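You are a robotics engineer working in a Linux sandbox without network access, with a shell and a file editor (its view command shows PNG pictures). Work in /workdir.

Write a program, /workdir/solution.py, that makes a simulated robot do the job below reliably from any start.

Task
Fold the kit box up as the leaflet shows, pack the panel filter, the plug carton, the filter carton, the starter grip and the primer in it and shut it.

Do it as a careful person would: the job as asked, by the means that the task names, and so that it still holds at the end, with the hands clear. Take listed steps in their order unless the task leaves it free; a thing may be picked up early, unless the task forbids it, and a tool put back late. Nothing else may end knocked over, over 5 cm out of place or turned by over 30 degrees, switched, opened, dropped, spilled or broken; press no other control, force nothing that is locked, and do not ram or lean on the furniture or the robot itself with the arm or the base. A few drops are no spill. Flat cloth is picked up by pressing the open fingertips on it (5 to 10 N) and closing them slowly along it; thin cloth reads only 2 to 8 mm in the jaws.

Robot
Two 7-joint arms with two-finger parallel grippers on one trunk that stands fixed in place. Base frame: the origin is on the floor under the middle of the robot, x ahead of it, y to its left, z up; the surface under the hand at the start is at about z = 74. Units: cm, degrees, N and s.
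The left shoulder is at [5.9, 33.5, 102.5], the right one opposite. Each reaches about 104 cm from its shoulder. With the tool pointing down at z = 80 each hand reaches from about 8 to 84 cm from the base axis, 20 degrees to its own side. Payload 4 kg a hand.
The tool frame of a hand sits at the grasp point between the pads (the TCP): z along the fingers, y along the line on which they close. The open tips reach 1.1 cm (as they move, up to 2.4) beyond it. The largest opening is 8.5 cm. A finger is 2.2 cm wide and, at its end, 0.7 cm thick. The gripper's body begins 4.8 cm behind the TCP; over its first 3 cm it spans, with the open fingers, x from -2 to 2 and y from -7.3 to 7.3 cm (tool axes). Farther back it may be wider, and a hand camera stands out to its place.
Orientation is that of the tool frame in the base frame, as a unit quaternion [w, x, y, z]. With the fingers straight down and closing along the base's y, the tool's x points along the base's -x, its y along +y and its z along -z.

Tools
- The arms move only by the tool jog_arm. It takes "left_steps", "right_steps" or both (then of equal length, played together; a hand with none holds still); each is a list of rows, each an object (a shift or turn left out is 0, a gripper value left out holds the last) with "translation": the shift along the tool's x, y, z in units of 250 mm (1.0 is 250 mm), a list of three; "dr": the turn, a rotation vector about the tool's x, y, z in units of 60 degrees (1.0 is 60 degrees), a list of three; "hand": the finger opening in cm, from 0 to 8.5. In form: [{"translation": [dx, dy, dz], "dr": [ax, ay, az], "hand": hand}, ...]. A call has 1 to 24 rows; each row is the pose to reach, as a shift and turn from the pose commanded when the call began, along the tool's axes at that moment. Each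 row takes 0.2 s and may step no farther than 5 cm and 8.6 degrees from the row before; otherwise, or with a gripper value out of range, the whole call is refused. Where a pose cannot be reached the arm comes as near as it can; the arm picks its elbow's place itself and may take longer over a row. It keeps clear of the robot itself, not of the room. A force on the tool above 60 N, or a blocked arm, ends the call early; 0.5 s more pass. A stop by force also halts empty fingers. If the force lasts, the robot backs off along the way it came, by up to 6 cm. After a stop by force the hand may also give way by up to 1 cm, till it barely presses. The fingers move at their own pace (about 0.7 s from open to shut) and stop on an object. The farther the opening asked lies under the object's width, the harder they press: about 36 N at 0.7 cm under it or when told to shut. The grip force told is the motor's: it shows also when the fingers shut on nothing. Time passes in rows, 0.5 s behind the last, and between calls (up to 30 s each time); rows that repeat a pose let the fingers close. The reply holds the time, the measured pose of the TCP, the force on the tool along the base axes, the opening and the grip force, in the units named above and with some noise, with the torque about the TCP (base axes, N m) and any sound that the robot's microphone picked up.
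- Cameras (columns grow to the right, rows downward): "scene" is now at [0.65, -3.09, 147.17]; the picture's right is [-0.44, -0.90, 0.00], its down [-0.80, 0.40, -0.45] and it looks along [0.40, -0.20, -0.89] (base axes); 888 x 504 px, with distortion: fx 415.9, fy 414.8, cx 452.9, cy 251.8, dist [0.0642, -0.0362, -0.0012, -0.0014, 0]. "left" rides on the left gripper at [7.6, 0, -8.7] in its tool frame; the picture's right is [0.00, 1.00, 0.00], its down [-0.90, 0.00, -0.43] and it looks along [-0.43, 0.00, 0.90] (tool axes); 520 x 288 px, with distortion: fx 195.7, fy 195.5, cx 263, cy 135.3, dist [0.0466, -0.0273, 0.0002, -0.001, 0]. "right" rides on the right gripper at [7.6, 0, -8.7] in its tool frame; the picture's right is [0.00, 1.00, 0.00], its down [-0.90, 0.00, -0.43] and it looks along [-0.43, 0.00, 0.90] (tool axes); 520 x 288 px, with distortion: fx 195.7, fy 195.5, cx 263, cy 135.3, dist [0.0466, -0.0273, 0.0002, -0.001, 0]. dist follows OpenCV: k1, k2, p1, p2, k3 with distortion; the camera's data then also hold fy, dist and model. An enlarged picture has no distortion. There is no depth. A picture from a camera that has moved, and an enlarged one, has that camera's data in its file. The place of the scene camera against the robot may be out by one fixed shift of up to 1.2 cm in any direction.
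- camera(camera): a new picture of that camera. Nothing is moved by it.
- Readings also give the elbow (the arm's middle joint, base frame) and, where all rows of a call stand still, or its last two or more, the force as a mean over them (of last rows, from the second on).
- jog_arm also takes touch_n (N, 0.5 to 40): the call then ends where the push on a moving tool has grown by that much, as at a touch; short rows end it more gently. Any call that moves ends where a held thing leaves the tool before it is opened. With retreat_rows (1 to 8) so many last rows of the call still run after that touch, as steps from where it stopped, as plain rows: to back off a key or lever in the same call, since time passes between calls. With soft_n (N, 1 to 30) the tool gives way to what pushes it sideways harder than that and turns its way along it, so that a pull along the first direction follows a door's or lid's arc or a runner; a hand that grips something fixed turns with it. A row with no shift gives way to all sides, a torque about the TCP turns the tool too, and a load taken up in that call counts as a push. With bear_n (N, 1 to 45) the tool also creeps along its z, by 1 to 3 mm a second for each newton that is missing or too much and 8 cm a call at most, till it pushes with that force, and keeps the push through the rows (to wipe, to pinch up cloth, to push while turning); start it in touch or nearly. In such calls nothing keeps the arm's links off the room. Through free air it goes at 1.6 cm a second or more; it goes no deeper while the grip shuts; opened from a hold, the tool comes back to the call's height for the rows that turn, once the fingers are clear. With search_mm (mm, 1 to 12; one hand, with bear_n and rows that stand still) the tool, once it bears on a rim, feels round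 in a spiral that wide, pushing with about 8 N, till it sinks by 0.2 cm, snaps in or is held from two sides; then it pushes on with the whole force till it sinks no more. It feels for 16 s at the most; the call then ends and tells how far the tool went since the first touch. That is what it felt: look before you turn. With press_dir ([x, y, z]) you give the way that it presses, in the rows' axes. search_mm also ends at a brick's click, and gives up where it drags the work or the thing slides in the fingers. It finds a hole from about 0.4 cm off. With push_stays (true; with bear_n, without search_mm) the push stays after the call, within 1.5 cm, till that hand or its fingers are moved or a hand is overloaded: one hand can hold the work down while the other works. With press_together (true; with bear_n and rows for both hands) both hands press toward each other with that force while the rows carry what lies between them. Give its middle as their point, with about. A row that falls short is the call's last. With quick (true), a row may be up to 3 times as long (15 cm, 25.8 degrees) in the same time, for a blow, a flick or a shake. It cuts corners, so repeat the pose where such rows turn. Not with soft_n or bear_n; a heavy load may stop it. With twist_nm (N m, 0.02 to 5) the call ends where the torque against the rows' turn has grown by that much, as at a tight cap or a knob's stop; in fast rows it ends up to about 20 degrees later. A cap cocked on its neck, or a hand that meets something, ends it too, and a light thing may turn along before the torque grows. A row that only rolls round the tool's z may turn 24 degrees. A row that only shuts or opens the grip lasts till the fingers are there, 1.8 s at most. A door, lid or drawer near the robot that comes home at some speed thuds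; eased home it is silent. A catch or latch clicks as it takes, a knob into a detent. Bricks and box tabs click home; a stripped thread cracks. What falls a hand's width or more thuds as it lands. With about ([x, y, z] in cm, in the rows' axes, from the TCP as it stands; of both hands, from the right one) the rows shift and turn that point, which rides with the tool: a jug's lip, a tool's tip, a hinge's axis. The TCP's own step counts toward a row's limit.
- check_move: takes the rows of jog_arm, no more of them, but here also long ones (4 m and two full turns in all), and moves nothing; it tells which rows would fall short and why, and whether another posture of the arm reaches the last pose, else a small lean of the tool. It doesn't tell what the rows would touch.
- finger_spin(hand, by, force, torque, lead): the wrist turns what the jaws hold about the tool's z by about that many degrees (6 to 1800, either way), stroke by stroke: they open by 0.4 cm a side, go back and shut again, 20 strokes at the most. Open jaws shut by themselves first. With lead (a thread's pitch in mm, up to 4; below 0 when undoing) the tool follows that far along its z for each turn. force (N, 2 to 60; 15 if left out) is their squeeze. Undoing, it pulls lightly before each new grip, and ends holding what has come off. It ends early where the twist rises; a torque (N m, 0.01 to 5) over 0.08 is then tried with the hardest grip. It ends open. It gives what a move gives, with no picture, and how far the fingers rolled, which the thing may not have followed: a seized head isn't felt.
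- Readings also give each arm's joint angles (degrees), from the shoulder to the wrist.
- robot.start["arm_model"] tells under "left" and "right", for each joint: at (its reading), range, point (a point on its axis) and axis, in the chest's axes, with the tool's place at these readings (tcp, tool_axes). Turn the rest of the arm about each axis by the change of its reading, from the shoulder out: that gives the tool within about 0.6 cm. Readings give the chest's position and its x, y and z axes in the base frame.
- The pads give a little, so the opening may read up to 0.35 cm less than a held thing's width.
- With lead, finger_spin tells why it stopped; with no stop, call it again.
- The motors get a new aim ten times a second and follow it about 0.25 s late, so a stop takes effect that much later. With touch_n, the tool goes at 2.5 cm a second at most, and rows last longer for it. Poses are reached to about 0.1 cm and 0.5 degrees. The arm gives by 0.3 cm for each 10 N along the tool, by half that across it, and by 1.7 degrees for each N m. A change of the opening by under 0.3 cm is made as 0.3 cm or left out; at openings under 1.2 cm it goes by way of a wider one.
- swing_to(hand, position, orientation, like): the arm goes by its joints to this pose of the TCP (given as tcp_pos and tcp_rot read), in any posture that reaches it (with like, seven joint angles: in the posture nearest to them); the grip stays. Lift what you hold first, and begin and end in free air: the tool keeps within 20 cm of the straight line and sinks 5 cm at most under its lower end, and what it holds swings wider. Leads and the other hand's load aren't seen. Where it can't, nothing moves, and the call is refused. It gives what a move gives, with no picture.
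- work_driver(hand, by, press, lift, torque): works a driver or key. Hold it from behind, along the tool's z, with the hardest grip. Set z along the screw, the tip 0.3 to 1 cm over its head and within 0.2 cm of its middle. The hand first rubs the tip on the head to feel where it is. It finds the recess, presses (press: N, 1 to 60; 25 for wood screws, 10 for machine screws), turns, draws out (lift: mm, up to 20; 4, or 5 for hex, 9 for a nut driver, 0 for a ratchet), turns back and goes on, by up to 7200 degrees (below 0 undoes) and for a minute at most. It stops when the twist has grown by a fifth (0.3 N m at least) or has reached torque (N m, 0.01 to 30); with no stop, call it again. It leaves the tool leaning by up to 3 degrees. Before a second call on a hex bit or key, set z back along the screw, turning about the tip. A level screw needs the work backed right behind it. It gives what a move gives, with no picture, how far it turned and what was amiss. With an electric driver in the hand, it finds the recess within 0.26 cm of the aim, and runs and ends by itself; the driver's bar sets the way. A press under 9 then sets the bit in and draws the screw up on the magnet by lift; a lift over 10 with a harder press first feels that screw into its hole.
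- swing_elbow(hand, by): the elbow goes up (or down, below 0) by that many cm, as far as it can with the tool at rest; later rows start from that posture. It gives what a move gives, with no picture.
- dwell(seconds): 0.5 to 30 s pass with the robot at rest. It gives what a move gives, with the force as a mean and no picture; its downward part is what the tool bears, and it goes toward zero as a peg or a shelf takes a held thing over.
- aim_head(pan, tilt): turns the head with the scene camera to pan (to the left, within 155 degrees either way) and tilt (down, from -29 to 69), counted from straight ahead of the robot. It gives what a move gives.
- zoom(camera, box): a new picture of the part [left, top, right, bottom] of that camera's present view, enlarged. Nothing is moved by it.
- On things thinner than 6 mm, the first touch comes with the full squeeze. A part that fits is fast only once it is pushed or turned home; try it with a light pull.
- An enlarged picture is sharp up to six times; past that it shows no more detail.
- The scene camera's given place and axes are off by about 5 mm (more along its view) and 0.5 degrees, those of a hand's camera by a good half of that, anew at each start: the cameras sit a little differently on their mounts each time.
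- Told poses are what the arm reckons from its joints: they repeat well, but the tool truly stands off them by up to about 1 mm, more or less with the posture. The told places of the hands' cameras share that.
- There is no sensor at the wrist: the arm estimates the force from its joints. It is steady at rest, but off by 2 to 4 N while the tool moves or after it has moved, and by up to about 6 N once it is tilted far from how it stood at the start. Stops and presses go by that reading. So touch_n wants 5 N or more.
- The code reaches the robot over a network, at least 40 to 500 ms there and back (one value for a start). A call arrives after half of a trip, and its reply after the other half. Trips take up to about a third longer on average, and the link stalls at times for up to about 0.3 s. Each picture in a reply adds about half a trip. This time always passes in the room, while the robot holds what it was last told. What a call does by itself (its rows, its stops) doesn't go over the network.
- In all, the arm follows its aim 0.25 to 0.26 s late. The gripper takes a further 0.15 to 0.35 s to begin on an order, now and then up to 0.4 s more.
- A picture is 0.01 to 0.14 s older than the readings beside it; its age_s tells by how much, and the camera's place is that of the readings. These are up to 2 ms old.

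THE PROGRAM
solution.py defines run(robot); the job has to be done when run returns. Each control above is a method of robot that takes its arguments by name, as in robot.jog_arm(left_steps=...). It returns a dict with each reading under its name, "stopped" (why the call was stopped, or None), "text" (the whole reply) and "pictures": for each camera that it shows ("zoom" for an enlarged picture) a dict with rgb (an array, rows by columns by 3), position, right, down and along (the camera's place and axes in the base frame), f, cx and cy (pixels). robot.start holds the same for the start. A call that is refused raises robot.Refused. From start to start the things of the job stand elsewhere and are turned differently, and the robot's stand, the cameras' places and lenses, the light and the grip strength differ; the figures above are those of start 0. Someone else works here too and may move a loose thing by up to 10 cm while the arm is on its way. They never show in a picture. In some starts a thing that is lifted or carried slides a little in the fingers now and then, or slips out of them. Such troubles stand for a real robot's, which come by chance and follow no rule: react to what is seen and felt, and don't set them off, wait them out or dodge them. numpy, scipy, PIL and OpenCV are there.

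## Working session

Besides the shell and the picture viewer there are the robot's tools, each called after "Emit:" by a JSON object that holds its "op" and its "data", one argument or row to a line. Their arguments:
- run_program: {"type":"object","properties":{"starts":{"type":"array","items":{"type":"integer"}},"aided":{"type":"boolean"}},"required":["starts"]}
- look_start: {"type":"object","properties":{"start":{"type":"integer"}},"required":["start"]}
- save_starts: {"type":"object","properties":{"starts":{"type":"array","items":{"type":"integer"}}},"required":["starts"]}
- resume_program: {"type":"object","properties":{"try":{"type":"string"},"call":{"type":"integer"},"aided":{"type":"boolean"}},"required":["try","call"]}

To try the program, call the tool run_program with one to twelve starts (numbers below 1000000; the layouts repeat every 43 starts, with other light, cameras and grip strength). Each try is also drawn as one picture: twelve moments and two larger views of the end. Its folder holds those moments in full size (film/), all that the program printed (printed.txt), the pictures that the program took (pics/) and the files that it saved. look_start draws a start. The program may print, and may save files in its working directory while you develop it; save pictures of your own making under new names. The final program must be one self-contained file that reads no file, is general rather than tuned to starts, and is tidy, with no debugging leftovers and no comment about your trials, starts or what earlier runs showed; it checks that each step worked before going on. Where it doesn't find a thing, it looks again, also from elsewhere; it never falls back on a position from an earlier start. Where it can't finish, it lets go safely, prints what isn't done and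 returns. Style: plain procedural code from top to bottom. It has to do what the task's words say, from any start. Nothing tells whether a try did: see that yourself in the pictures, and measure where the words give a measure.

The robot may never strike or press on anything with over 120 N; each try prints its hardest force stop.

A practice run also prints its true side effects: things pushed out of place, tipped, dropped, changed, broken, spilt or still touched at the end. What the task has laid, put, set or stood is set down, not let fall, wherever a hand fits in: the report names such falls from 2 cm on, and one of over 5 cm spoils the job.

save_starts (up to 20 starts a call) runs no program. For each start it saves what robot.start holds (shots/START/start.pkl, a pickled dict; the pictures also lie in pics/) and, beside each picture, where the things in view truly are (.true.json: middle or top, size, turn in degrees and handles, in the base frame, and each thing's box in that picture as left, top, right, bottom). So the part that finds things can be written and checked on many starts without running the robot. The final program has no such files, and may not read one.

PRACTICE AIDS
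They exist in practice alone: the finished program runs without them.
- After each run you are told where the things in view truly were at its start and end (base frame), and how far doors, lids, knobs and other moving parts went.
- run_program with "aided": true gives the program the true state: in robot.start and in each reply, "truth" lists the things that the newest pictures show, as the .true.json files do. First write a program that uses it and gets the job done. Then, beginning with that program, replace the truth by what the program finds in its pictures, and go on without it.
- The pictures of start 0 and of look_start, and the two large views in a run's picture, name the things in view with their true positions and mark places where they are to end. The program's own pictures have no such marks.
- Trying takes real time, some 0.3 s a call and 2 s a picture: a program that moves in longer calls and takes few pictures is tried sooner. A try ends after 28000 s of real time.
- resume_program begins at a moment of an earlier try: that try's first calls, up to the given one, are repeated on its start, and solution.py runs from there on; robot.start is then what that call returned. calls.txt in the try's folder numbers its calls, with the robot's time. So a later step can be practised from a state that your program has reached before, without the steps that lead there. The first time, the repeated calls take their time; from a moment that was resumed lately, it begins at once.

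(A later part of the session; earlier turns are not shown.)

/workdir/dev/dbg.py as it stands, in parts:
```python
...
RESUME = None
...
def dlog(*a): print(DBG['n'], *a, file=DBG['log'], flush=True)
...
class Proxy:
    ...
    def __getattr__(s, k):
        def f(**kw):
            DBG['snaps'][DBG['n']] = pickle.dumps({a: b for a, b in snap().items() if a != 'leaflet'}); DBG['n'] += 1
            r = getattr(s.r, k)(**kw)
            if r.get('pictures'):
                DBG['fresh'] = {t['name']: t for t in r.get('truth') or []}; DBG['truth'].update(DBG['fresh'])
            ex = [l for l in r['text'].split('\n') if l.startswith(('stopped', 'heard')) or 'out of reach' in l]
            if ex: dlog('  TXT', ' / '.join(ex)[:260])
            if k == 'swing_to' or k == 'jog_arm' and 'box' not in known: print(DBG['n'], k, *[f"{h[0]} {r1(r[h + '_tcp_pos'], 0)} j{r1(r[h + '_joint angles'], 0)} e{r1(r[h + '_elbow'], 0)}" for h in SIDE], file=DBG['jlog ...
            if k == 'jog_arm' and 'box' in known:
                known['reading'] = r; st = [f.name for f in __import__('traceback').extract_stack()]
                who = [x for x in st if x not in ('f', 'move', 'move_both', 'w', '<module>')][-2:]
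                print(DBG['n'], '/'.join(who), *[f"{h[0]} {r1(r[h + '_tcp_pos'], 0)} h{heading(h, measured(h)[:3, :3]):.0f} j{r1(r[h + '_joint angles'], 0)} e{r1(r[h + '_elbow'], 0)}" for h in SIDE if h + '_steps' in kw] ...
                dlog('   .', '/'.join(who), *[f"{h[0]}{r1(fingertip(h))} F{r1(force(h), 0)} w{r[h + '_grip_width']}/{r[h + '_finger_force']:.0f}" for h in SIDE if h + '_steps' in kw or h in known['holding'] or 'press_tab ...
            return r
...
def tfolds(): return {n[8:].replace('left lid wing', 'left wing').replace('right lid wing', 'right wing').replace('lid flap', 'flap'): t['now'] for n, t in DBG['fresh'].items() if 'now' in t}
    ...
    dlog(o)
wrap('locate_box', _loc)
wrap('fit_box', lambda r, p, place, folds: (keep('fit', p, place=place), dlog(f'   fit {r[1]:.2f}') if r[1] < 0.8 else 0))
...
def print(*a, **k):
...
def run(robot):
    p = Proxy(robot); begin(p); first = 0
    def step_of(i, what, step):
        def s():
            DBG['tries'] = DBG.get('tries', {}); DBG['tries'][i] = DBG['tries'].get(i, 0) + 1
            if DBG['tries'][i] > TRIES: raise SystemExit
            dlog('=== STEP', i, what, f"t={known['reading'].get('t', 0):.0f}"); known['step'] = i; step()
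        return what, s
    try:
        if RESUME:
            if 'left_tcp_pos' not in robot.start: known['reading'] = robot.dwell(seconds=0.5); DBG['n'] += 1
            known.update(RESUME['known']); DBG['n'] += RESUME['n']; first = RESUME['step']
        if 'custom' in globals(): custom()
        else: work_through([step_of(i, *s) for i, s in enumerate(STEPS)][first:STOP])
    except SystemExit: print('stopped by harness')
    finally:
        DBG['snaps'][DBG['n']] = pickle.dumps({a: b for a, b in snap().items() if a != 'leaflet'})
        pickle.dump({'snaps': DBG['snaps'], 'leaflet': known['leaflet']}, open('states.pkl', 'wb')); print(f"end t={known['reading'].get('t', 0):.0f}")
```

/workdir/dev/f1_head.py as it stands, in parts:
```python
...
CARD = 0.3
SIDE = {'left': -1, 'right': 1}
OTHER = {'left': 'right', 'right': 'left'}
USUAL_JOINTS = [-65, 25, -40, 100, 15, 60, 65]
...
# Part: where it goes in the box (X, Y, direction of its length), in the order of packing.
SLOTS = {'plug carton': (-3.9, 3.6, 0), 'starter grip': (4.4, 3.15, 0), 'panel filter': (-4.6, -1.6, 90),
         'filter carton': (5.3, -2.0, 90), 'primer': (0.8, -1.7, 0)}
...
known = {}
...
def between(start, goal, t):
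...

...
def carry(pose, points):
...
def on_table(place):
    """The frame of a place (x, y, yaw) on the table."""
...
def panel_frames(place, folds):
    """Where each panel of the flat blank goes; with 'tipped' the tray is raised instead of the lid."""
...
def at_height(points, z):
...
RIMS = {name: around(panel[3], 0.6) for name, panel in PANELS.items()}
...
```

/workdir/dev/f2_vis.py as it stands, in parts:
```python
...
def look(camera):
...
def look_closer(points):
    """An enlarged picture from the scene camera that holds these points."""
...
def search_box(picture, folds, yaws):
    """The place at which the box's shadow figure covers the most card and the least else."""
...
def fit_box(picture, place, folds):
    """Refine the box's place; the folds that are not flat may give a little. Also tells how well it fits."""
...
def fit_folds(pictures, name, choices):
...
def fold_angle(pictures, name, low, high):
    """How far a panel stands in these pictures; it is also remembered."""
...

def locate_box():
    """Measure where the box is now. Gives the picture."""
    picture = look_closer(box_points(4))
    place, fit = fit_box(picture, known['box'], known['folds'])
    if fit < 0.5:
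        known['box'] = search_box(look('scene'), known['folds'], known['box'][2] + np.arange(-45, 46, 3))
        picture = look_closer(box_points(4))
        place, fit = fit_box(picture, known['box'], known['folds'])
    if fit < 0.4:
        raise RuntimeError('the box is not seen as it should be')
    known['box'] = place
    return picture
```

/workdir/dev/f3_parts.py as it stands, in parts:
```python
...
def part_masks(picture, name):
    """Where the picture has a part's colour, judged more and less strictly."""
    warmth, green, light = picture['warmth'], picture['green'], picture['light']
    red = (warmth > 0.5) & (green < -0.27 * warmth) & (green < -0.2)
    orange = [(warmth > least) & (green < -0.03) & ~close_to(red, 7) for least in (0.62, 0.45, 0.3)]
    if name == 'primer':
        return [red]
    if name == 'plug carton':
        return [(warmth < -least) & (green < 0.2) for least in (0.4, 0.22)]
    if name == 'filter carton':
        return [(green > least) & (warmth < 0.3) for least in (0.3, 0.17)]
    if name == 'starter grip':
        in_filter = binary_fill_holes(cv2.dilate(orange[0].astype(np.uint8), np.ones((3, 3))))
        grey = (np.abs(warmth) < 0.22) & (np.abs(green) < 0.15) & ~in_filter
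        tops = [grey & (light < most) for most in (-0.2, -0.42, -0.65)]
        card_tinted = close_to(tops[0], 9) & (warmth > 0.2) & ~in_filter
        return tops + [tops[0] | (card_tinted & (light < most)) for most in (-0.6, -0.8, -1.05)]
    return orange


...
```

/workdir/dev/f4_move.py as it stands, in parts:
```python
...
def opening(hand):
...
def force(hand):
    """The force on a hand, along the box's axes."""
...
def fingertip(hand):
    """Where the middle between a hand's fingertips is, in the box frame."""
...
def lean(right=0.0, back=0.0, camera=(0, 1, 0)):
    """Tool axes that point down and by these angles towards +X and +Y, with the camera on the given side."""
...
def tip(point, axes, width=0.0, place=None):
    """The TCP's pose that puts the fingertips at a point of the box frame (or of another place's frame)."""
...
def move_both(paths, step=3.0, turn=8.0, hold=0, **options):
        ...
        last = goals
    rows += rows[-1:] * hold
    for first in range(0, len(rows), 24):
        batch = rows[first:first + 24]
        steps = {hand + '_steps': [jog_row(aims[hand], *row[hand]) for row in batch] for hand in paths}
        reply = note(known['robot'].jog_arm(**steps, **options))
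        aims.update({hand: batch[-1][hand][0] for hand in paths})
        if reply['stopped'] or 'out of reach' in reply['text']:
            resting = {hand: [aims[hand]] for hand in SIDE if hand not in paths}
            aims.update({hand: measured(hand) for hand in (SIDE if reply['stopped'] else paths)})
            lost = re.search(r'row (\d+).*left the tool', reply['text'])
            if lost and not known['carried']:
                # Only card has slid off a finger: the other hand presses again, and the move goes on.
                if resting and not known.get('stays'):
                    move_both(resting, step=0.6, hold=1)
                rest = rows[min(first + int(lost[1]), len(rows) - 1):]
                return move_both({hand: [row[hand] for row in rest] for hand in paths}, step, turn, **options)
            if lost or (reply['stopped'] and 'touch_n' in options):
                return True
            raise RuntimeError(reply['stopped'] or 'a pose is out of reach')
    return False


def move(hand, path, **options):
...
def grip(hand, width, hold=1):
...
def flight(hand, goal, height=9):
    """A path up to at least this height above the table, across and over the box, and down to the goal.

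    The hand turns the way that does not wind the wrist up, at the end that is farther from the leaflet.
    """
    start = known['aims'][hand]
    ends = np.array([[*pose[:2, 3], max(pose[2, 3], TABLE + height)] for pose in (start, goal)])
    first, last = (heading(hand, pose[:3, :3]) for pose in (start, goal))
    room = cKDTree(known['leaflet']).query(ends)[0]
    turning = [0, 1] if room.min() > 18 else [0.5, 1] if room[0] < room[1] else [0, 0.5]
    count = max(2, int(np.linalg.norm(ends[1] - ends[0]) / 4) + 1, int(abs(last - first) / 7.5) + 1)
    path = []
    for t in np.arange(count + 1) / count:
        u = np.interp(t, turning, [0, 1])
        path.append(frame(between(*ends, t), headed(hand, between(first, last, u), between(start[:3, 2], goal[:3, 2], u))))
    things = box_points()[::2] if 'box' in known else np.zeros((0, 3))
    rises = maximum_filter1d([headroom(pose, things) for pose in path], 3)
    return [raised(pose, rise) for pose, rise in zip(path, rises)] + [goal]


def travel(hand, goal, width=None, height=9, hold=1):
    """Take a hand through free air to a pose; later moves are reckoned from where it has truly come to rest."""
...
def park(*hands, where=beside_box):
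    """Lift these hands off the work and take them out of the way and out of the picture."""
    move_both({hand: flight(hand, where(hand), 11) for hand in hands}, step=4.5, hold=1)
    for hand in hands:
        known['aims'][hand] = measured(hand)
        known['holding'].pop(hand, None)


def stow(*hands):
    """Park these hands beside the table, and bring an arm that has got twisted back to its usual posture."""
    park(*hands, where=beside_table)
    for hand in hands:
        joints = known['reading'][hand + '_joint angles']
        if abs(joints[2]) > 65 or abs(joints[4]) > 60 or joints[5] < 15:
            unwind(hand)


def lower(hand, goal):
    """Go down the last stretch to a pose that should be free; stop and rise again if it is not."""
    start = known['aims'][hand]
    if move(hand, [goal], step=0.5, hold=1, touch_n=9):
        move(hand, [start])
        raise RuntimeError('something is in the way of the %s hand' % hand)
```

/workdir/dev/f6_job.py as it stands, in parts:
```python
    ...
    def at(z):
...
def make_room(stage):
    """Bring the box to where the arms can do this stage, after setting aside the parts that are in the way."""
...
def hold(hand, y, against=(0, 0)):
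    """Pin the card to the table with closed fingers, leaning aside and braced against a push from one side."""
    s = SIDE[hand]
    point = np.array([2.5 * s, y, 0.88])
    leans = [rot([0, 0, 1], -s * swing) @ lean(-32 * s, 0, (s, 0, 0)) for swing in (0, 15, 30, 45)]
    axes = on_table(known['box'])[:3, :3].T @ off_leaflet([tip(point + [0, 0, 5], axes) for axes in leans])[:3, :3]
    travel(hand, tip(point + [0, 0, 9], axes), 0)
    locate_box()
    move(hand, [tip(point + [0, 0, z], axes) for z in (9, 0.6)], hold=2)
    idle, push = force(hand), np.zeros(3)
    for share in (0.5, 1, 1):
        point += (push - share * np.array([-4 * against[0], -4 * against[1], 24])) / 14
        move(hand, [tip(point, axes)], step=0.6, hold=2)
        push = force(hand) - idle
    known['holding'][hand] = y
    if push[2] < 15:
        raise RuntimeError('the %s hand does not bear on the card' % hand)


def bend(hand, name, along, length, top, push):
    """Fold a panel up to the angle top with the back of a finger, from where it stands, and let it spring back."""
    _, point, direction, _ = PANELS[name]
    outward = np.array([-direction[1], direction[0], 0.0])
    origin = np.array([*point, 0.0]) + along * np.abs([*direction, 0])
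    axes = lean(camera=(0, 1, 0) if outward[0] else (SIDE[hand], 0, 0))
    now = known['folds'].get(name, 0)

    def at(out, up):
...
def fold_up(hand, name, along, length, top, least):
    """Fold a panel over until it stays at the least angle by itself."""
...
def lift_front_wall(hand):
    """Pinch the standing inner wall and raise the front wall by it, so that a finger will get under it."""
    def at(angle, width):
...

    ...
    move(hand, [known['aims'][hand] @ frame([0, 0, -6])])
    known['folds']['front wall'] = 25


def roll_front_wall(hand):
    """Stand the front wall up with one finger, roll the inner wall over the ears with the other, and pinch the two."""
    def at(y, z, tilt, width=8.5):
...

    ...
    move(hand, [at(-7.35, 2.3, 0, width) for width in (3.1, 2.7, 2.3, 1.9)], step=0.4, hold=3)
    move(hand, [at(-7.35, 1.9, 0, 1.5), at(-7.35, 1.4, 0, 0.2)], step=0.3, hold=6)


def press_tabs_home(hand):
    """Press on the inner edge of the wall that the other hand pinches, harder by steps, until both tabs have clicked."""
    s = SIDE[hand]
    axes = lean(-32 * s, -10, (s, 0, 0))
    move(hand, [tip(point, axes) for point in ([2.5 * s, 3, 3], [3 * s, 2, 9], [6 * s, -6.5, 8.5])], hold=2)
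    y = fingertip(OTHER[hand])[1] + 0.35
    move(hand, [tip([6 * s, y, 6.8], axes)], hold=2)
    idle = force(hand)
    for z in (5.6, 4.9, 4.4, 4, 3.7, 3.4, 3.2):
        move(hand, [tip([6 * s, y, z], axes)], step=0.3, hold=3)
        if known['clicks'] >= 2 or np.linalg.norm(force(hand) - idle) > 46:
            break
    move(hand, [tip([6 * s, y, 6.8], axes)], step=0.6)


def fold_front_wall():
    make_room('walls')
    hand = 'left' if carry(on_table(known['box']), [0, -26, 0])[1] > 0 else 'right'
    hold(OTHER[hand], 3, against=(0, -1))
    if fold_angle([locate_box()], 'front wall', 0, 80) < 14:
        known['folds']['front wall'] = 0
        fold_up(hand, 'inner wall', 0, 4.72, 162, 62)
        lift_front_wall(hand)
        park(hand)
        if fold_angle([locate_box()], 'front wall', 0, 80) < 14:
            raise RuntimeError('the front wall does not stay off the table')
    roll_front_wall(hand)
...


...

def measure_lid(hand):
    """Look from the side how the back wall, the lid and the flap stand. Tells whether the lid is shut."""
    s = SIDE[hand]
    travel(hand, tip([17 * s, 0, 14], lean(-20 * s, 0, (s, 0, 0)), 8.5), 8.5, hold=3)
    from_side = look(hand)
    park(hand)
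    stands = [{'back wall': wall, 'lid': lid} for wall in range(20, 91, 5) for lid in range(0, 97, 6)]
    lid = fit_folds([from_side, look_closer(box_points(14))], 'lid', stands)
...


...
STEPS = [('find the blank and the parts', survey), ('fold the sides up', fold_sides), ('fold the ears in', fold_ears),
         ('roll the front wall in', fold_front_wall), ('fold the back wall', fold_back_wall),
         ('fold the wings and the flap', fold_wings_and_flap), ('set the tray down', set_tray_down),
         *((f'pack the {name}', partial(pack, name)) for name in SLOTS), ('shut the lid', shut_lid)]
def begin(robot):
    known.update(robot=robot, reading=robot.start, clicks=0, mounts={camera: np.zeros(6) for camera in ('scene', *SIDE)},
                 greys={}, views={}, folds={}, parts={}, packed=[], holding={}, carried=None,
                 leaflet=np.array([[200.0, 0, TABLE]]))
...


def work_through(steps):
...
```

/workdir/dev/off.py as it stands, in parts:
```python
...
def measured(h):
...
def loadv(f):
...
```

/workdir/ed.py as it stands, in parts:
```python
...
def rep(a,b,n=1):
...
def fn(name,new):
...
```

```bash
cd /workdir && cat > tmp/t11.py <<'E'
exec(open('/workdir/dev/off.py').read())
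# hand-camera fit of the box on samples taken by a hand
import os
n=0
for f in sorted(glob.glob('runs/057_start1[45]/v*_ang.pkl')+glob.glob('runs/057_start1[45]/v*_parts.pkl')):
    v=loadv(f); p=v['pic']
    if p['camera']=='scene' or 'box' not in known: continue
    if np.linalg.norm(measured(p['camera'])[:2,3]-known['box'][:2])>23: continue
    pl,fit=fit_box(p,known['box']+[0.5,-0.4,2],known['folds'])
    print(f[-28:],p['camera'],fingertip(p['camera']).round(0),(pl-known['box']).round(2),round(fit,2))
E
python3 tmp/t11.py; python3 tmp/t10.py 'starter grip' runs/057_start15/v330*parts.pkl runs/057_start14/v303*parts.pkl
```

```text
57_start14/v300_82_parts.pkl left [-4.  4. 14.] [-0.23 -0.18  0.1 ] 1.0
57_start14/v318_86_parts.pkl right [20.  2. 10.] [ 0.12 -0.15  0.03] 1.0
57_start14/v331_88_parts.pkl right [ 4.  3. 13.] [-0.06  0.01 -0.12] 1.0
57_start14/v334_89_parts.pkl left [-20.   4.  10.] [ 0.64  0.31 -1.13] 0.65
57_start14/v347_91_parts.pkl left [-5. -2. 13.] [-0.26 -0.11  0.08] 1.0
57_start14/v363_94_parts.pkl right [ 5. -2. 13.] [-0.23 -0.09  0.14] 1.0
57_start14/v366_95_parts.pkl left [-23.  -2.  10.] [0.04 0.08 0.14] 0.99
57_start14/v379_97_parts.pkl left [ 1. -2. 13.] [-0.09 -0.01 -0.09] 0.95
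57_start15/v314_89_parts.pkl left [-19.   1.  10.] [-0.23 -0.13 -0.02] 0.99
57_start15/v327_91_parts.pkl left [-4.  4. 13.] [-0.16 -0.17 -0.  ] 1.0
57_start15/v344_94_parts.pkl right [ 4.  3. 13.] [-0.21  0.06 -0.05] 1.0
57_start15/v349_95_parts.pkl left [ 5.  3. 10.] [-0.11 -0.02  0.02] 0.97
57_start15/v363_97_parts.pkl left [ 4.  3. 13.] [-0.07 -0.04 -0.11] 0.97
7_start15/v380_100_parts.pkl left [-5. -2. 13.] [-0.16 -0.11  0.06] 0.87
7_start15/v397_103_parts.pkl right [ 5. -2. 13.] [-0.22 -0.17  0.11] 0.91
7_start15/v415_106_parts.pkl left [ 1. -2. 13.] [-0.   -0.08  0.09] 0.99
15/v330_92_parts.pkl [ 48.9 -36.7  11.9] 0.43 1.85
15/v330_92_parts.pkl [ 48.  -35.7 179.1] 0.74 1.07
15/v330_92_parts.pkl [ 47.8 -35.7 185.4] 0.53 0.66
15/v330_92_parts.pkl [ 48.9 -36.7  11.9] 0.43 1.85
15/v330_92_parts.pkl [ 48.9 -36.7  11.9] 0.43 1.85
15/v330_92_parts.pkl [ 48.9 -36.7  11.9] 0.43 1.85
true [47.6, -35.5, 74.9]
14/v303_83_parts.pkl [ 53.2 -32.1 365.8] 0.5 1.63
14/v303_83_parts.pkl [ 52.3 -31.2 173.7] 0.85 0.88
14/v303_83_parts.pkl [ 53.1 -31.9 -41.9] 0.35 0.35
14/v303_83_parts.pkl [ 53.2 -32.1 365.8] 0.5 1.63
14/v303_83_parts.pkl [ 53.2 -32.1 365.8] 0.5 1.63
14/v303_83_parts.pkl [ 53.2 -32.1 365.8] 0.5 1.63
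true [51.8, -31.2, 74.9]
```

View /workdir/tmp/o.png

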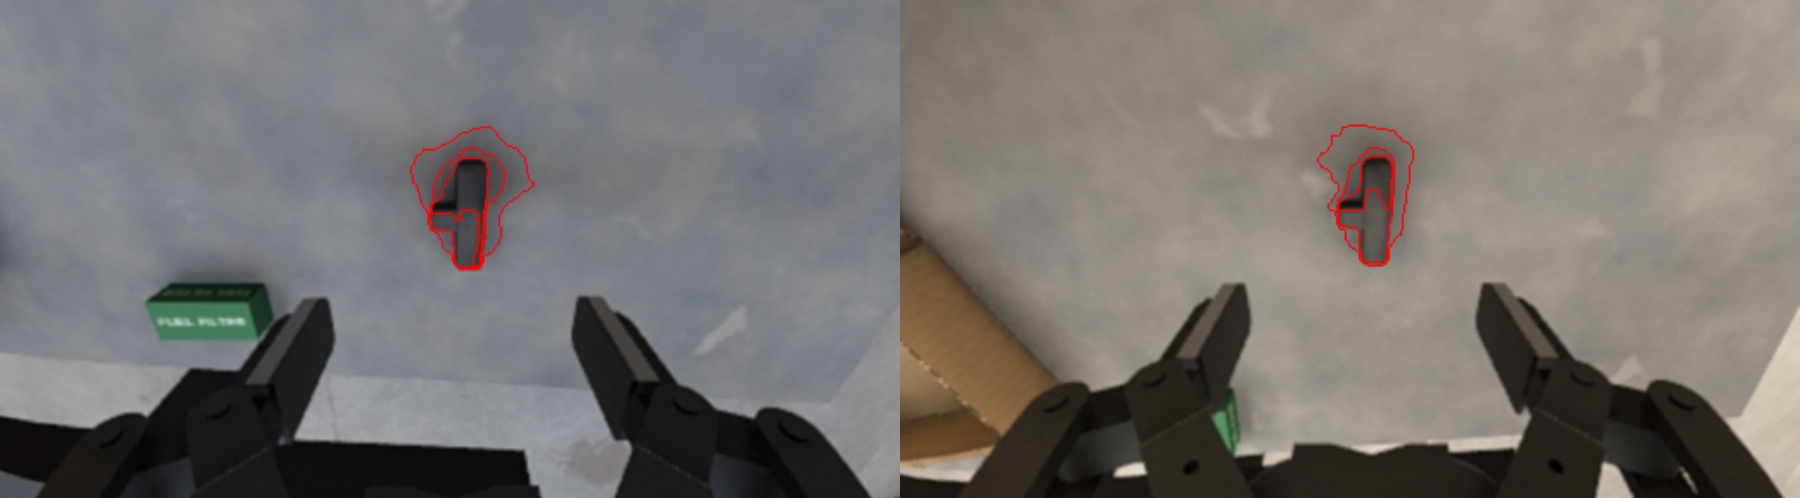

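```bash
cd /workdir && cat tmp/t6.py; time python3 tmp/t6.py 'starter grip' 2>&1 | tail -30
```

```text
# part finder on all saved samples
exec(open('/workdir/dev/off.py').read())
import os
names=[n for n in PARTS if len(sys.argv)<2 or any(a in n for a in sys.argv[1].split(','))]
def samples():
    for s in range(20):
        fresh(); known['box']=np.array([200,0,0.]); known['parts']={}; known['edge']=18; f=glob.glob(f'/workdir/shots/{s}/pics/*scene.png')[0]
        p=fake(loadpic(f),'scene'); p['hidden'][:]=False
        st=pickle.load(open(f'/workdir/shots/{s}/start.pkl','rb')); known['reading']=st; p=prepared(loadpic(f),'scene')
        t=json.load(open(f[:-4]+'.true.json')); t=t if isinstance(t,list) else t.get('things',t)
        yield f'shot{s}',p,{x['name']:x for x in t},False
    seen=set()
    for f in sorted(glob.glob('/workdir/runs/*/v*_parts.pkl')):
        v=loadv(f); key=(f.split('_start')[1].split('/')[0],v['pic']['camera'],tuple(np.round(v['pic']['eye']/2)),tuple(np.round(v['pic']['along'],1)),len(known['packed']))
        if key in seen or not v['truth']: continue
        seen.add(key); yield f[14:-10],v['pic'],v['truth'],True
stat={}
for tag,p,tr,cal in samples():
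    for n in names:
        t=tr.get(n); known['parts']={}; r=find_part(p,n); cam='scene' if p['camera']=='scene' else 'hand'
        if t is None:
            if r is not None and cal: print(tag,n,'FALSE?',r.round(1))
            continue
        pts=project(p,carry(on_table([*t['centre'][:2],t['yaw']]),np.vstack(part_pieces(n)))); vis=sample(p['hidden'],pts,1).max()==0
        if r is None:
            if vis: print(tag,cam,n,'miss',t['centre'],pts.mean(0).round()); stat.setdefault((n,cam,'miss'),[]).append(1)
            continue
        e=np.linalg.norm(r[:2]-t['centre'][:2]); a=0 if n=='primer' else abs((r[2]-t['yaw']+90)%180-90)
        if cal: stat.setdefault((n,cam,'e'),[]).append(e); stat.setdefault((n,cam,'a'),[]).append(a)
        if e>(0.5 if cal else 2.6) or a>7: print(tag,cam,n,'err',round(e,2),round(a,1),'vis',vis)
for k,x in sorted(stat.items()): print(k,len(x),np.round(np.percentile(x,[50,90,100]),2))
shot14 scene starter grip err 2.6 1.0 vis True
043_start6/v290_5 hand starter grip miss [49.0, -7.0, 75.2] [ 42. 184.]
044_start13/v033_7 scene starter grip err 0.51 0.1 vis True
044_start3/v015_2 scene starter grip err 0.58 0.3 vis True
044_start3/v023_5 scene starter grip err 0.57 0.6 vis True
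046_start0/v274_72 hand starter grip miss [45.4, -8.7, 75.2] [218. 259.]
049_start13/v364_95 hand starter grip miss [47.2, 0.1, 75.2] [453. 151.]
052_start1/v313_85 hand starter grip miss [48.0, 0.2, 75.2] [187. 252.]
052_start7/v299_84 scene starter grip err 0.52 0.7 vis True
052_start7/v301_85 scene starter grip err 0.72 0.9 vis True
052_start7/v309_87 hand starter grip err 0.53 0.9 vis True
052_start7/v364_98 hand starter grip err 0.83 1.5 vis True
057_start18/v348_93 hand starter grip miss [49.6, -0.3, 75.2] [478. 186.]
057_start7/v375_98 hand starter grip err 0.52 3.3 vis True
057_start7/v378_99 hand starter grip err 1.15 2.5 vis True
057_start8/v318_88 hand starter grip miss [46.3, -6.9, 75.2] [128. 141.]
('starter grip', 'hand', 'a') 108 [1.2  3.43 6.82]
('starter grip', 'hand', 'e') 108 [0.22 0.4  1.15]
('starter grip', 'hand', 'miss') 6 [1. 1. 1.]
('starter grip', 'scene', 'a') 32 [0.76 2.12 3.03]
('starter grip', 'scene', 'e') 32 [0.27 0.52 0.72]
real	1m24.431s
user	1m23.548s
sys	0m0.679s
```

```bash
cd /workdir && python3 - <<'E'
from ed import *
rep("for most in (-0.2, -0.42, -0.65)]","for most in (-0.2, -0.32, -0.42, -0.5, -0.58, -0.68)]")
rep("""                if resting and not known.get('stays'):
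""","""                if resting:
""")
E
time python3 tmp/t6.py 'starter grip' 2>&1 | tail -22
```

```text
shot14 scene starter grip err 2.63 1.1 vis True
043_start6/v290_5 hand starter grip miss [49.0, -7.0, 75.2] [ 42. 184.]
044_start13/v033_7 scene starter grip err 0.51 0.1 vis True
044_start3/v015_2 scene starter grip err 0.58 0.3 vis True
044_start3/v023_5 scene starter grip err 0.59 0.6 vis True
046_start0/v274_72 hand starter grip miss [45.4, -8.7, 75.2] [218. 259.]
049_start13/v364_95 hand starter grip miss [47.2, 0.1, 75.2] [453. 151.]
052_start1/v313_85 hand starter grip miss [48.0, 0.2, 75.2] [187. 252.]
052_start7/v299_84 scene starter grip err 0.52 0.7 vis True
052_start7/v301_85 scene starter grip err 0.72 0.9 vis True
052_start7/v309_87 hand starter grip err 0.53 0.9 vis True
052_start7/v364_98 hand starter grip err 0.83 1.5 vis True
057_start18/v348_93 hand starter grip miss [49.6, -0.3, 75.2] [478. 186.]
057_start7/v375_98 hand starter grip err 0.52 3.3 vis True
057_start7/v378_99 hand starter grip err 1.15 2.5 vis True
057_start8/v318_88 hand starter grip miss [46.3, -6.9, 75.2] [128. 141.]
('starter grip', 'hand', 'a') 108 [1.09 3.43 6.82]
('starter grip', 'hand', 'e') 108 [0.21 0.39 1.15]
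('starter grip', 'hand', 'miss') 6 [1. 1. 1.]
('starter grip', 'scene', 'a') 32 [0.74 2.53 3.52]
('starter grip', 'scene', 'e') 32 [0.25 0.52 0.72]
real	1m50.827s
user	1m49.939s
sys	0m0.827s
```

```bash
cd /workdir && python3 - <<'E'
from ed import *
rep("'plug carton': (-3.9, 3.6, 0), 'starter grip': (4.4, 3.15, 0)","'plug carton': (-4.0, 3.6, 0), 'starter grip': (4.2, 3.15, 0)")
fn('box_points','''
def box_points(margin=0.0, place=None):
    """Points all over the box, and as far round it as the margin."""
    frames = panel_frames(known['box'] if place is None else place, known['folds'])
    points = np.vstack([carry(frames[name], at_height(between(rim.mean(0), rim[::skip], size), CARD / 2))
                        for name, (rim, _) in RIMS.items() for size, skip in ((1, 1), (0.66, 3), (0.33, 6))])
    shifts = {(dx, dy, 0) for dx in (-margin, margin) for dy in (-margin, margin)}
    return np.vstack([points + shift for shift in shifts])
''')
fn('locate_box','''
def locate_box():
    """Measure where the box is now, with a hand's camera if an arm hides it. Gives the scene camera's picture."""
    picture = look_closer(box_points(4))
    place, fit = fit_box(picture, known['box'], known['folds'])
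    for hand in SIDE:
        if fit < 0.5 and np.linalg.norm(measured(hand)[:2, 3] - known['box'][:2]) < 22:
            place, fit = fit_box(look(hand), known['box'], known['folds'])
    if fit < 0.5:
        place = search_box(look('scene'), known['folds'], known['box'][2] + np.arange(-45, 46, 3))
        picture = look_closer(box_points(4, place))
        place, fit = fit_box(picture, place, known['folds'])
    if fit < 0.4:
        raise RuntimeError('the box is not seen as it should be')
    known['box'] = place
    return picture
''')
rep("""            resting = {hand: [aims[hand]] for hand in SIDE if hand not in paths}
            aims.update({hand: measured(hand) for hand in (SIDE if reply['stopped'] else paths)})
""","""            resting = {hand: [aims[hand]] for hand in SIDE
                       if reply['stopped'] and hand not in paths and hand not in known['holding']}
            aims.update({hand: measured(hand) for hand in (*paths, *resting)})
""")
rep("if abs(joints[2]) > 65 or abs(joints[4]) > 60 or joints[5] < 15:","if abs(joints[2] - USUAL_JOINTS[2]) > 35 or abs(joints[4]) > 60 or joints[5] < 15:")
rep("""    known['holding'][hand] = y
    if push[2] < 15:
        raise RuntimeError('the %s hand does not bear on the card' % hand)
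""","""    known['holding'].add(hand)
    if push[2] < 15:
        raise RuntimeError('the %s hand does not bear on the card' % hand)
    move(hand, [tip(point, axes)], hold=2, bear_n=float(idle[2] + 24), press_dir=(-axes[2]).tolist(), push_stays=True)
""")
rep("known['holding'].pop(hand, None)","known['holding'].discard(hand)")
rep("holding={}","holding=set()")
fn('press_tabs_home','''
def press_tabs_home(hand):
    """Press on the inner edge of the wall that the other hand pinches, harder by steps, until both tabs have clicked.

    A finger that slides off the edge is set farther out the next time, and one that presses in vain farther in.
    """
    s = SIDE[hand]
    axes = lean(-32 * s, -10, (s, 0, 0))
    move(hand, [tip(point, axes) for point in ([2.5 * s, 3, 3], [3 * s, 2, 9], [6 * s, -6.5, 8.5])], hold=2)
    known['holding'].discard(hand)
    known['aims'][hand] = measured(hand)
    y = fingertip(OTHER[hand])[1] + 0.28
    for _ in range(3):
        move(hand, [tip([6 * s, y, 6.8], axes)], hold=2)
        idle = force(hand)
        for z in (5.6, 4.9, 4.4, 4, 3.7, 3.4, 3.2):
            move(hand, [tip([6 * s, y, z], axes)], step=0.3, hold=3)
            slid_off = fingertip(hand)[2] < 5.4
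            if known['clicks'] >= 2 or slid_off or np.linalg.norm(force(hand) - idle) > 43:
                break
        move(hand, [tip([6 * s, y, 6.8], axes)], step=0.6)
        if known['clicks'] >= 2:
            return
        y += -0.3 if slid_off else 0.2
    raise RuntimeError('the tabs have not clicked home')
''')
fn('fold_front_wall','''
def measure_front(hand):
    """Look from the side how the front wall and the inner wall stand."""
    pictures = [look_from_side(hand, -11), look_closer(box_points(8))]
    stands = [{'front wall': wall, 'wall top': top, 'inner wall': inner} for inner in range(0, 121, 8)
              for wall, top in [(wall, 0) for wall in range(0, 65, 8)] + [(wall, 25) for wall in range(30, 71, 8)]]
    fit_folds(pictures, 'inner wall', stands)
    fold_angle([pictures[0], locate_box()], 'front wall', 0, 80)


def fold_front_wall():
    hand = 'left' if carry(on_table(known['box']), [0, -26, 0])[1] > 0 else 'right'
    if 'front wall' in known['folds']:
        measure_front(hand)
    make_room('walls')
    hold(OTHER[hand], 3, against=(0, -1))
    if known['folds'].get('front wall', 0) < 14 or known['folds']['inner wall'] < 55:
        known['folds']['front wall'] = 0
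        fold_up(hand, 'inner wall', 0, 4.72, 162, 62)
        lift_front_wall(hand)
        park(hand)
        if fold_angle([locate_box()], 'front wall', 0, 80) < 14:
            raise RuntimeError('the front wall does not stay off the table')
    roll_front_wall(hand)
    press_tabs_home(OTHER[hand])
    known['folds'].update({'front wall': 90, 'wall top': 80, 'inner wall': 100, 'left side': 89, 'right side': 89,
                           'left front ear': 90, 'right front ear': 90})
    grip(hand, 3.5)
    park(*SIDE)
''')
rep("""    move(hand, [at(-7.35, 1.9, 0, 1.5), at(-7.35, 1.4, 0, 0.2)], step=0.3, hold=6)
""","""    move(hand, [at(-7.35, 1.9, 0, 1.5), at(-7.35, 1.4, 0, 0.2)], step=0.3, hold=12)
    if not 0.6 < opening(hand) < 2.3:
        raise RuntimeError('the inner wall is not rolled in')
""")
rep('''def measure_lid(hand):
    """Look from the side how the back wall, the lid and the flap stand. Tells whether the lid is shut."""
    s = SIDE[hand]
    travel(hand, tip([17 * s, 0, 14], lean(-20 * s, 0, (s, 0, 0)), 8.5), 8.5, hold=3)
    from_side = look(hand)
    park(hand)
''','''def measure_lid(hand):
    """Look from the side how the back wall, the lid and the flap stand. Tells whether the lid is shut."""
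    from_side = look_from_side(hand, 0)
''')
rep('''def bend(hand, name, along, length, top, push):''','''def look_from_side(hand, y):
    """A picture of the box from a hand beside it, level with this Y."""
    s = SIDE[hand]
    travel(hand, tip([17 * s, y, 14], lean(-20 * s, 0, (s, 0, 0)), 8.5), 8.5, hold=3)
    picture = look(hand)
    park(hand)
    return picture


def bend(hand, name, along, length, top, push):''')
E
grep -n "holding" dev/f*.py dev/dbg.py
```

```text
dev/f4_move.py:83:                       if reply['stopped'] and hand not in paths and hand not in known['holding']}
dev/f4_move.py:190:        known['holding'].discard(hand)
dev/f6_job.py:146:    known['holding'].add(hand)
dev/f6_job.py:312:    known['holding'].discard(hand)
dev/f6_job.py:416:            if OTHER[hand] not in known['holding']:
dev/f6_job.py:418:            if hand in known['holding']:
dev/f6_job.py:536:    for hand in sorted(SIDE, key=lambda hand: hand in known['holding']):
dev/f6_job.py:554:                 greys={}, views={}, folds={}, parts={}, packed=[], holding=set(), carried=None,
dev/dbg.py:28:                dlog('   .', '/'.join(who), *[f"{h[0]}{r1(fingertip(h))} F{r1(force(h), 0)} w{r[h + '_grip_width']}/{r[h + '_finger_force']:.0f}" for h in SIDE if h + '_steps' in kw or h in known['holding'] or 'press_tabs_home' in who])
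```

```bash
cd /workdir && python3 - <<'E'
from ed import *
fn('fold_front_wall','''
def fold_front_wall():
    hand = 'left' if carry(on_table(known['box']), [0, -26, 0])[1] > 0 else 'right'
    if known['clicks'] < 2:
        if 'front wall' in known['folds']:
            measure_front(hand)
        make_room('walls')
        hold(OTHER[hand], 3, against=(0, -1))
        if known['folds'].get('front wall', 0) < 14:
            known['folds']['front wall'] = 0
            fold_up(hand, 'inner wall', 0, 4.72, 162, 62)
            lift_front_wall(hand)
        roll_front_wall(hand)
        press_tabs_home(OTHER[hand])
    known['folds'].update({'front wall': 90, 'wall top': 80, 'inner wall': 100, 'left side': 89, 'right side': 89,
                           'left front ear': 90, 'right front ear': 90})
    grip(hand, 3.5)
    park(*SIDE)
''')
rep("""    known['folds']['front wall'] = 25
""","""    known['folds']['front wall'] = 25
    park(hand)
    if fold_angle([locate_box()], 'front wall', 0, 80) < 14:
        raise RuntimeError('the front wall does not stay off the table')
""")
# harness: old snapshots have a dict for 'holding'
rep("known.update(RESUME['known']);","known.update(RESUME['known']); known['holding'] = set(known['holding']);")
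E
cat > dev/c3.py <<'E'
def custom():
    known['folds']['front wall'] = 0
    work_through([STEPS[3]])
    dlog(tfolds())
E
./mk from=057_start17:139:3 with=dev/c3.py
```

```text
(no output)
```

Emit:
{"op": "resume_program", "data": {
  "try": "057_start17",
  "call": 139,
  "aided": true
}}

```text
start 17: the program ran to its end; ended at 435 s after 83 calls; force stops 1, the hardest at 60 N; side effects: none; picture: runs/061_start17/film.png
truly, at the start (base frame, cm): kit box middle [53.1, 10.1, 74.1], turned -109.0 degrees; panel filter middle [38.3, -9.4, 75.0], turned -29.0 degrees; kit box inside top [53.3, 10.1, 74.3], turned -109.0 degrees; plug carton middle [72.1, 25.9, 75.1], turned -93.0 degrees; filter carton middle [54.0, -25.7, 75.1], turned -153.0 degrees; starter grip middle [48.9, -11.8, 74.9], turned -92.0 degrees; primer middle [57.8, 31.8, 75.1], turned -180.0 degrees; kit box left side middle [57.0, 21.6, 74.1], turned to 0.0 degrees (shut 90.0, open 0.0); kit box left front ear middle [47.8, 24.7, 74.1], turned to -0.0 degrees (shut 90.0, open 0.0); kit box left back ear middle [66.1, 18.5, 74.1], turned to 0.0 degrees (shut 90.0, open 0.0); kit box front wall middle [44.0, 13.2, 74.1], turned to -0.0 degrees (shut 90.0, open 0.0); kit box wall top middle [41.4, 14.1, 74.1], turned to -0.0 degrees (shut 90.0, open 0.0); kit box inner wall middle [38.8, 14.9, 74.1], turned to -0.0 degrees (shut 90.0, open 0.0); kit box left lid wing middle [74.7, 14.5, 74.1], turned to 0.0 degrees (shut 90.0, open 0.0); kit box back wall middle [62.3, 7.0, 74.1], turned to -0.0 degrees (shut 90.0, open 0.0); kit box right side middle [49.3, -1.4, 74.1], turned to 0.0 degrees (shut 90.0, open 0.0)
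truly, at the end (base frame, cm): kit box middle [54.4, 9.6, 74.2], turned -100.0 degrees; panel filter middle [38.3, -9.4, 75.0], turned -29.0 degrees; kit box inside top [54.6, 9.6, 74.3], turned -100.0 degrees; plug carton middle [72.1, 25.9, 75.1], turned -93.0 degrees; filter carton middle [54.0, -25.7, 75.1], turned -153.0 degrees; starter grip middle [48.9, -11.8, 74.9], turned -92.0 degrees; primer middle [57.8, 31.8, 75.1], turned -180.0 degrees; kit box right side middle [52.8, 0.1, 76.6], turned to 88.8 degrees (shut 90.0, open 0.0); kit box left side middle [56.1, 19.2, 76.6], turned to 88.8 degrees (shut 90.0, open 0.0); kit box right front ear middle [46.5, 4.1, 76.7], turned to 89.6 degrees (shut 90.0, open 0.0); kit box left front ear middle [48.9, 17.5, 76.7], turned to 89.6 degrees (shut 90.0, open 0.0); kit box left back ear middle [62.8, 15.3, 76.7], turned to 81.6 degrees (shut 90.0, open 0.0); kit box right back ear middle [60.4, 1.5, 76.7], turned to 80.0 degrees (shut 90.0, open 0.0); kit box wall top middle [47.7, 10.8, 79.1], turned to 78.3 degrees (shut 90.0, open 0.0); kit box inner wall middle [48.1, 10.8, 76.8], turned to 100.6 degrees (shut 90.0, open 0.0); kit box front wall middle [47.4, 10.9, 76.6], turned to 89.5 degrees (shut 90.0, open 0.0)
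truly, parts that move: kit box left side turns from 90 (shut) to 0 (open) degrees: 0 at the start, 0 to 147.8 on the way, 88.8 at the end; kit box left front ear turns from 90 (shut) to 0 (open) degrees: -0 at the start, -29.8 to 159 on the way, 89.6 at the end; kit box left back ear turns from 90 (shut) to 0 (open) degrees: 0 at the start, -29.8 to 157.6 on the way, 81.6 at the end; kit box front wall turns from 90 (shut) to 0 (open) degrees: -0 at the start, -0 to 91 on the way, 89.5 at the end; kit box wall top turns from 90 (shut) to 0 (open) degrees: -0 at the start, -0 to 80 on the way, 78.3 at the end; kit box inner wall turns from 90 (shut) to 0 (open) degrees: -0 at the start, -0 to 148.3 on the way, 100.6 at the end; kit box left lid wing turns from 90 (shut) to 0 (open) degrees: 0 at the start, 0 to 0 on the way, 0 at the end; kit box back wall turns from 90 (shut) to 0 (open) degrees: -0 at the start, -0 to -0 on the way, 0 at the end
166 Trouble on the way to roll the front wall in: the front wall does not stay off the table.
222 The kit box is folded, packed and shut.
222 end t=435
```

```bash
cd /workdir && ./lg 061 all | grep -v "   fit\|PART" | cut -c1-180 | sed 's/fold_front_wall\///'
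```

```text
140    . look_from_side/travel l[-17, -11, 14] F[2, 1, -1] w8.52/0
142    . look_from_side/park l[-23.9, -5.9, 17.1] F[3, 3, 1] w8.52/0
143 ANG inner wall 72 true 39.3 left:[8, 0, 72] scene:[24, 0, 24]
144 LOC [54.5, 9.9, -100.1] err[0, 0.2, -0] yaw-0.1 | lfe=82 ls=75 lbe=82 iw=39 wt=5 rfe=80
144 ANG front wall 0 true 0 left:[0] scene:[0]
145    . stow/park l[-40.1, -21, 20] F[1, 1, -1] w8.52/0 r[64.2, -2.3, 18.6] F[2, 0, 1] w0/27
149 LOC [54.5, 9.9, -100.1] err[0, 0.2, -0] yaw-0.1 | lfe=82 ls=75
149 PLACE [54.5, 9.9, -100.1] -> [54.5, 9.9, -100.1] [] edge 28.25
150    . hold/travel r[2.3, 2.8, 10.2] F[4, 1, 1] w0/27
151 LOC [54.5, 9.9, -100.1] err[0, 0.2, -0] yaw-0.1 | rbe=80 rs=79 rfe=80 lbe=82 ls=75 lfe=82 wt=5
152    . hold r[2.5, 3, 1.5] F[2, 0, 1] w0/27
153    . hold r[2.5, 2.9, 0.9] F[5, -1, 14] w0/24
154    . hold r[2.5, 2.9, 0.8] F[3, -1, 24] w0/23
155    . hold r[2.5, 2.9, 0.8] F[2, 1, 23] w0/24
156    . hold r[2.5, 2.9, 0.8] F[3, 1, 25] w0/24
157 LOC [54.5, 9.9, -100] err[0, 0.1, 0.1] yaw-0 | rbe=80 rs=79 rfe=80 lbe=82 ls=75 lfe=82 wt=5
158    . lift_front_wall/travel l[0, -12.8, 8.7] F[2, 1, 0] w4.51/0 r[2.5, 2.9, 0.8] F[3, 1, 25] w0/23
159    . lift_front_wall l[0, -12.8, 2.6] F[2, 2, -1] w4.51/0 r[2.5, 2.9, 0.8] F[3, 1, 25] w0/24
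160    . lift_front_wall/grip l[0.1, -12.8, 2.4] F[3, 1, -0] w0/27 r[2.5, 2.9, 0.8] F[3, 1, 25] w0/24
161    . lift_front_wall l[-0.1, -9.4, 6.7] F[4, -0, -1] w0/28 r[2.5, 2.9, 0.8] F[3, 1, 25] w0/24
162    . lift_front_wall l[-0, -11.8, 4.7] F[3, 1, -0] w0/27 r[2.5, 2.9, 0.8] F[3, 1, 25] w0/24
163    . lift_front_wall/grip l[0, -11.7, 5] F[2, 0, -1] w4.49/0 r[2.5, 2.9, 0.8] F[3, 1, 25] w0/24
164    . lift_front_wall l[-0, -10.4, 10.8] F[1, 1, -0] w4.49/0 r[2.5, 2.9, 0.8] F[2, 1, 24] w0/23
165    . lift_front_wall/park l[-24.1, -6.1, 15.8] F[3, 0, -1] w4.49/0 r[2.5, 2.9, 0.9] F[1, 1, 24] w0/24
166 LOC [54.5, 9.9, -99.9] err[0, 0.1, 0.1] yaw0.1 | rbe=80 rs=79 rfe=80 lbe=82 ls=75 lfe=82 wt=4
166 ANG front wall 0 true -0 scene:[0]
166 PRINT Trouble on the way to roll the front wall in: the front wall does not stay off the table.
167    . stow/park l[-40.1, -20.7, 18.8] F[3, 1, 1] w4.49/0 r[2.5, 2.9, 0.9] F[1, 1, 24] w0/24
168    . stow/park r[64.4, -2.5, 18.3] F[0, 0, 0] w0/27
169    . look_from_side/travel l[-17, -11, 14] F[4, 1, -1] w8.47/0
171    . look_from_side/park l[-24, -6, 17] F[3, 1, -1] w8.47/0
172 ANG inner wall 32 true 33.1 left:[0, 0, 32] scene:[0, 0, 32]
173 LOC [54.2, 9.7, -100.1] err[0.1, 0.1, 0.1] yaw-0.1 | ls=75 lfe=82 lbe=82 iw=33 wt=4 rfe=80
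173 ANG front wall 2 true 0 left:[2] scene:[2]
174    . stow/park l[-40.3, -20.6, 19.9] F[3, 1, -1] w8.47/0 r[64, -2, 18.6] F[1, 1, 0] w0/28
176 LOC [54.2, 9.7, -100] err[0.1, 0.1, 0.1] yaw-0 | lfe=82 ls=75
176 PLACE [54.2, 9.7, -100] -> [54.2, 9.7, -100] [] edge 28.25
177    . hold/travel r[2.5, 3.3, 9.9] F[2, -1, 1] w0/27
178 LOC [54.2, 9.7, -100] err[0.1, 0.1, 0.1] yaw-0 | rbe=80 rs=79 rfe=80 lbe=82 ls=75 lfe=82
179    . hold r[2.5, 3, 1.5] F[2, 1, -1] w0/27
180    . hold r[2.4, 3, 0.9] F[4, -1, 11] w0/24
181    . hold r[2.4, 3, 0.9] F[5, 0, 21] w0/24
182    . hold r[2.4, 3, 0.9] F[-2, 5, 20] w0/24
183    . hold r[2.4, 3, 0.9] F[-1, 4, 23] w0/24
184 LOC [54.2, 9.8, -100.1] err[0, 0.2, 0.1] yaw-0.1 | rbe=80 rs=79 rfe=80 lbe=82 ls=75 lfe=82 wt=4
185    . bend/travel l[0, -18.6, 6.9] F[3, -0, 1] w0/27 r[2.5, 2.9, 0.9] F[-1, 4, 23] w0/24
186    . fold_up/bend l[-0.1, -18.3, 5.1] F[3, 0, 0] w0/28 r[2.5, 2.9, 0.9] F[-1, 4, 23] w0/24
187    . bend/lower l[-0.1, -18.4, 3] F[2, 0, -1] w0/27 r[2.5, 2.9, 0.9] F[-1, 4, 23] w0/24
188    . fold_up/bend l[-0, -18.4, 3] F[2, 1, -1] w0/27 r[2.5, 2.9, 0.9] F[-1, 4, 23] w0/24
189    . fold_up/bend l[-0, -18.3, 1.8] F[4, 4, -2] w0/27 r[2.5, 2.9, 0.9] F[-1, 4, 23] w0/24
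190    . fold_up/bend l[0, -9.9, 1.5] F[2, -3, 2] w0/27 r[2.5, 2.9, 0.9] F[-1, 4, 23] w0/24
191    . fold_up/bend l[0, -9.9, 1.5] F[2, -3, 1] w0/27 r[2.5, 2.9, 0.9] F[-1, 4, 23] w0/24
192    . fold_up/bend l[-0.1, -14.9, 7] F[1, -0, -2] w0/27 r[2.5, 2.9, 0.9] F[-1, 4, 23] w0/24
194    . fold_up/park l[-24.1, -6.1, 15.6] F[2, 2, -0] w0/28 r[2.5, 2.9, 0.9] F[-1, 4, 23] w0/24
195 LOC [54.2, 9.8, -100.1] err[0, 0.2, 0.1] yaw-0.1 | rbe=80 rs=79 rfe=81 lbe=82 ls=75 lfe=82 wt=6
195 ANG inner wall 84 true None scene:[66] left:[84]
196    . lift_front_wall/travel l[-0, -12.8, 8.7] F[3, 2, 0] w4.49/0 r[2.5, 2.9, 0.9] F[-1, 4, 23] w0/24
197    . lift_front_wall l[-0.1, -12.8, 2.6] F[4, 3, 0] w4.49/0 r[2.5, 2.9, 0.9] F[-1, 4, 23] w0/24
198    . lift_front_wall/grip l[-0, -12.8, 2.3] F[5, 1, -0] w0.32/28 r[2.5, 2.9, 0.9] F[-1, 4, 23] w0/24
199    . lift_front_wall l[-0, -9.4, 6.6] F[2, -4, -2] w0.32/29 r[2.5, 2.9, 0.8] F[-1, 4, 23] w0/24
200    . lift_front_wall l[-0, -11.7, 4.7] F[3, -4, 1] w0.29/29 r[2.5, 2.9, 0.8] F[-1, 4, 23] w0/24
201    . lift_front_wall/grip l[-0, -11.6, 4.9] F[4, -1, -1] w4.49/0 r[2.5, 2.9, 0.8] F[-1, 4, 23] w0/24
202    . lift_front_wall l[-0, -10.3, 10.7] F[5, 1, 1] w4.49/0 r[2.5, 2.9, 0.8] F[-0, 3, 23] w0/24
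203    . lift_front_wall/park l[-24, -6, 15.8] F[2, 3, -2] w4.49/0 r[2.5, 2.9, 0.8] F[-1, 3, 23] w0/24
204 LOC [54.2, 9.8, -100] err[0.1, 0.2, 0.1] yaw-0 | rbe=80 rs=79 rfe=81 lbe=82 fw=24 ls=75 lfe=82 iw=72
204 ANG front wall 24 true 24.3 scene:[24]
205    . roll_front_wall/travel l[0, -10.3, 9.2] F[3, 2, -1] w8.47/0 r[2.5, 3, 0.8] F[-1, 3, 23] w0/24
206    . roll_front_wall l[-0, -9.8, 3.2] F[1, 2, -1] w8.47/0 r[2.5, 3, 0.9] F[-0, 3, 23] w0/24
207    . roll_front_wall l[0, -4.2, 6.9] F[1, -6, -4] w8.56/2 r[2.5, 3, 0.9] F[-0, 4, 25] w0/24
208    . roll_front_wall l[-0, -6, 5.6] F[1, -6, -0] w3.6/5 r[2.5, 3, 0.8] F[1, 5, 23] w0/24
209   TXT stopped in row 5 (left hand): the held thing left the tool; the commanded pose is now the measured one
209    . roll_front_wall l[0, -5.5, 5.5] F[3, -3, -2] w3.52/4 r[2.5, 3, 0.8] F[2, 4, 24] w0/24
210    . roll_front_wall l[0, -5.4, 4.7] F[0, -8, 22] w3.72/7 r[2.5, 3, 0.8] F[0, 5, 23] w0/23
211    . roll_front_wall l[-0, -5.3, 4] F[1, -8, 24] w3.92/14 r[2.5, 3, 0.8] F[0, 5, 23] w0/24
212    . roll_front_wall l[-0, -5.9, 3.5] F[1, -4, 23] w2.71/28 r[2.5, 3, 0.8] F[0, 5, 23] w0/24
213    . roll_front_wall l[0, -6.7, 2.2] F[1, -9, 18] w1.03/18 r[2.5, 3, 0.8] F[0, 5, 23] w0/24
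214    . press_tabs_home l[0.1, -6.5, 2] F[1, -5, 14] w0.92/15 r[6, -6.5, 8.4] F[1, 1, 0] w0/28
215    . press_tabs_home l[0.1, -6.5, 1.9] F[1, -5, 14] w0.92/14 r[6, -6.2, 6.8] F[2, -1, 1] w0/27
216    . press_tabs_home l[0.1, -6.5, 1.9] F[1, -5, 14] w0.92/14 r[6, -6.2, 6] F[3, -2, 7] w0/24
217    . press_tabs_home l[0.1, -6.5, 1.9] F[1, -5, 13] w0.92/14 r[6, -6.2, 6] F[5, -4, 19] w0/23
218    . press_tabs_home l[0, -6.5, 1.8] F[2, -3, 8] w0.96/15 r[5.9, -6.1, 5.8] F[7, -4, 26] w0/24
219   TXT heard: click, click
219    . press_tabs_home l[0, -6.5, 1.8] F[2, -2, 8] w0.96/15 r[5.9, -6.1, 5.8] F[9, -5, 32] w0/24
220    . press_tabs_home l[0, -6.5, 1.8] F[2, -4, 8] w0.96/16 r[6, -6.3, 6.8] F[1, -0, 2] w0/27
221    . grip l[0, -6.5, 1.9] F[3, -1, -1] w3.48/0
222    . park l[-24.1, -5.9, 15.6] F[4, 1, 1] w3.48/0 r[23.9, -6, 15.7] F[2, -1, 2] w0/27
222 PRINT The kit box is folded, packed and shut.
222 {'right back ear': 80, 'right side': 78.7, 'back wall': 0, 'right front ear': 80.7, 'left back ear': 81.6, 'front wall': 24.3, 'left side': 75.2, 'left front ear': 81.7, 'inner
222 PRINT end t=435
```

```bash
cd /workdir && python3 - <<'E'
from ed import *
rep("""    pictures = [look_from_side(hand, -11), look_closer(box_points(8))]
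""","""    pictures = [locate_box(), look_from_side(hand, -11)]
""")
rep("fold_angle([pictures[0], locate_box()], 'front wall', 0, 80)","fold_angle([locate_box(), pictures[1]], 'front wall', 0, 80)")
rep("""    move(hand, [start])
    grip(hand, 0)
""","""    move(hand, [start])
    grip(hand, 0)
    if opening(hand) < 0.15:
        raise RuntimeError('the inner wall is not between the fingers')
""")
E
./mk tries=4
```

```text
(no output)
```

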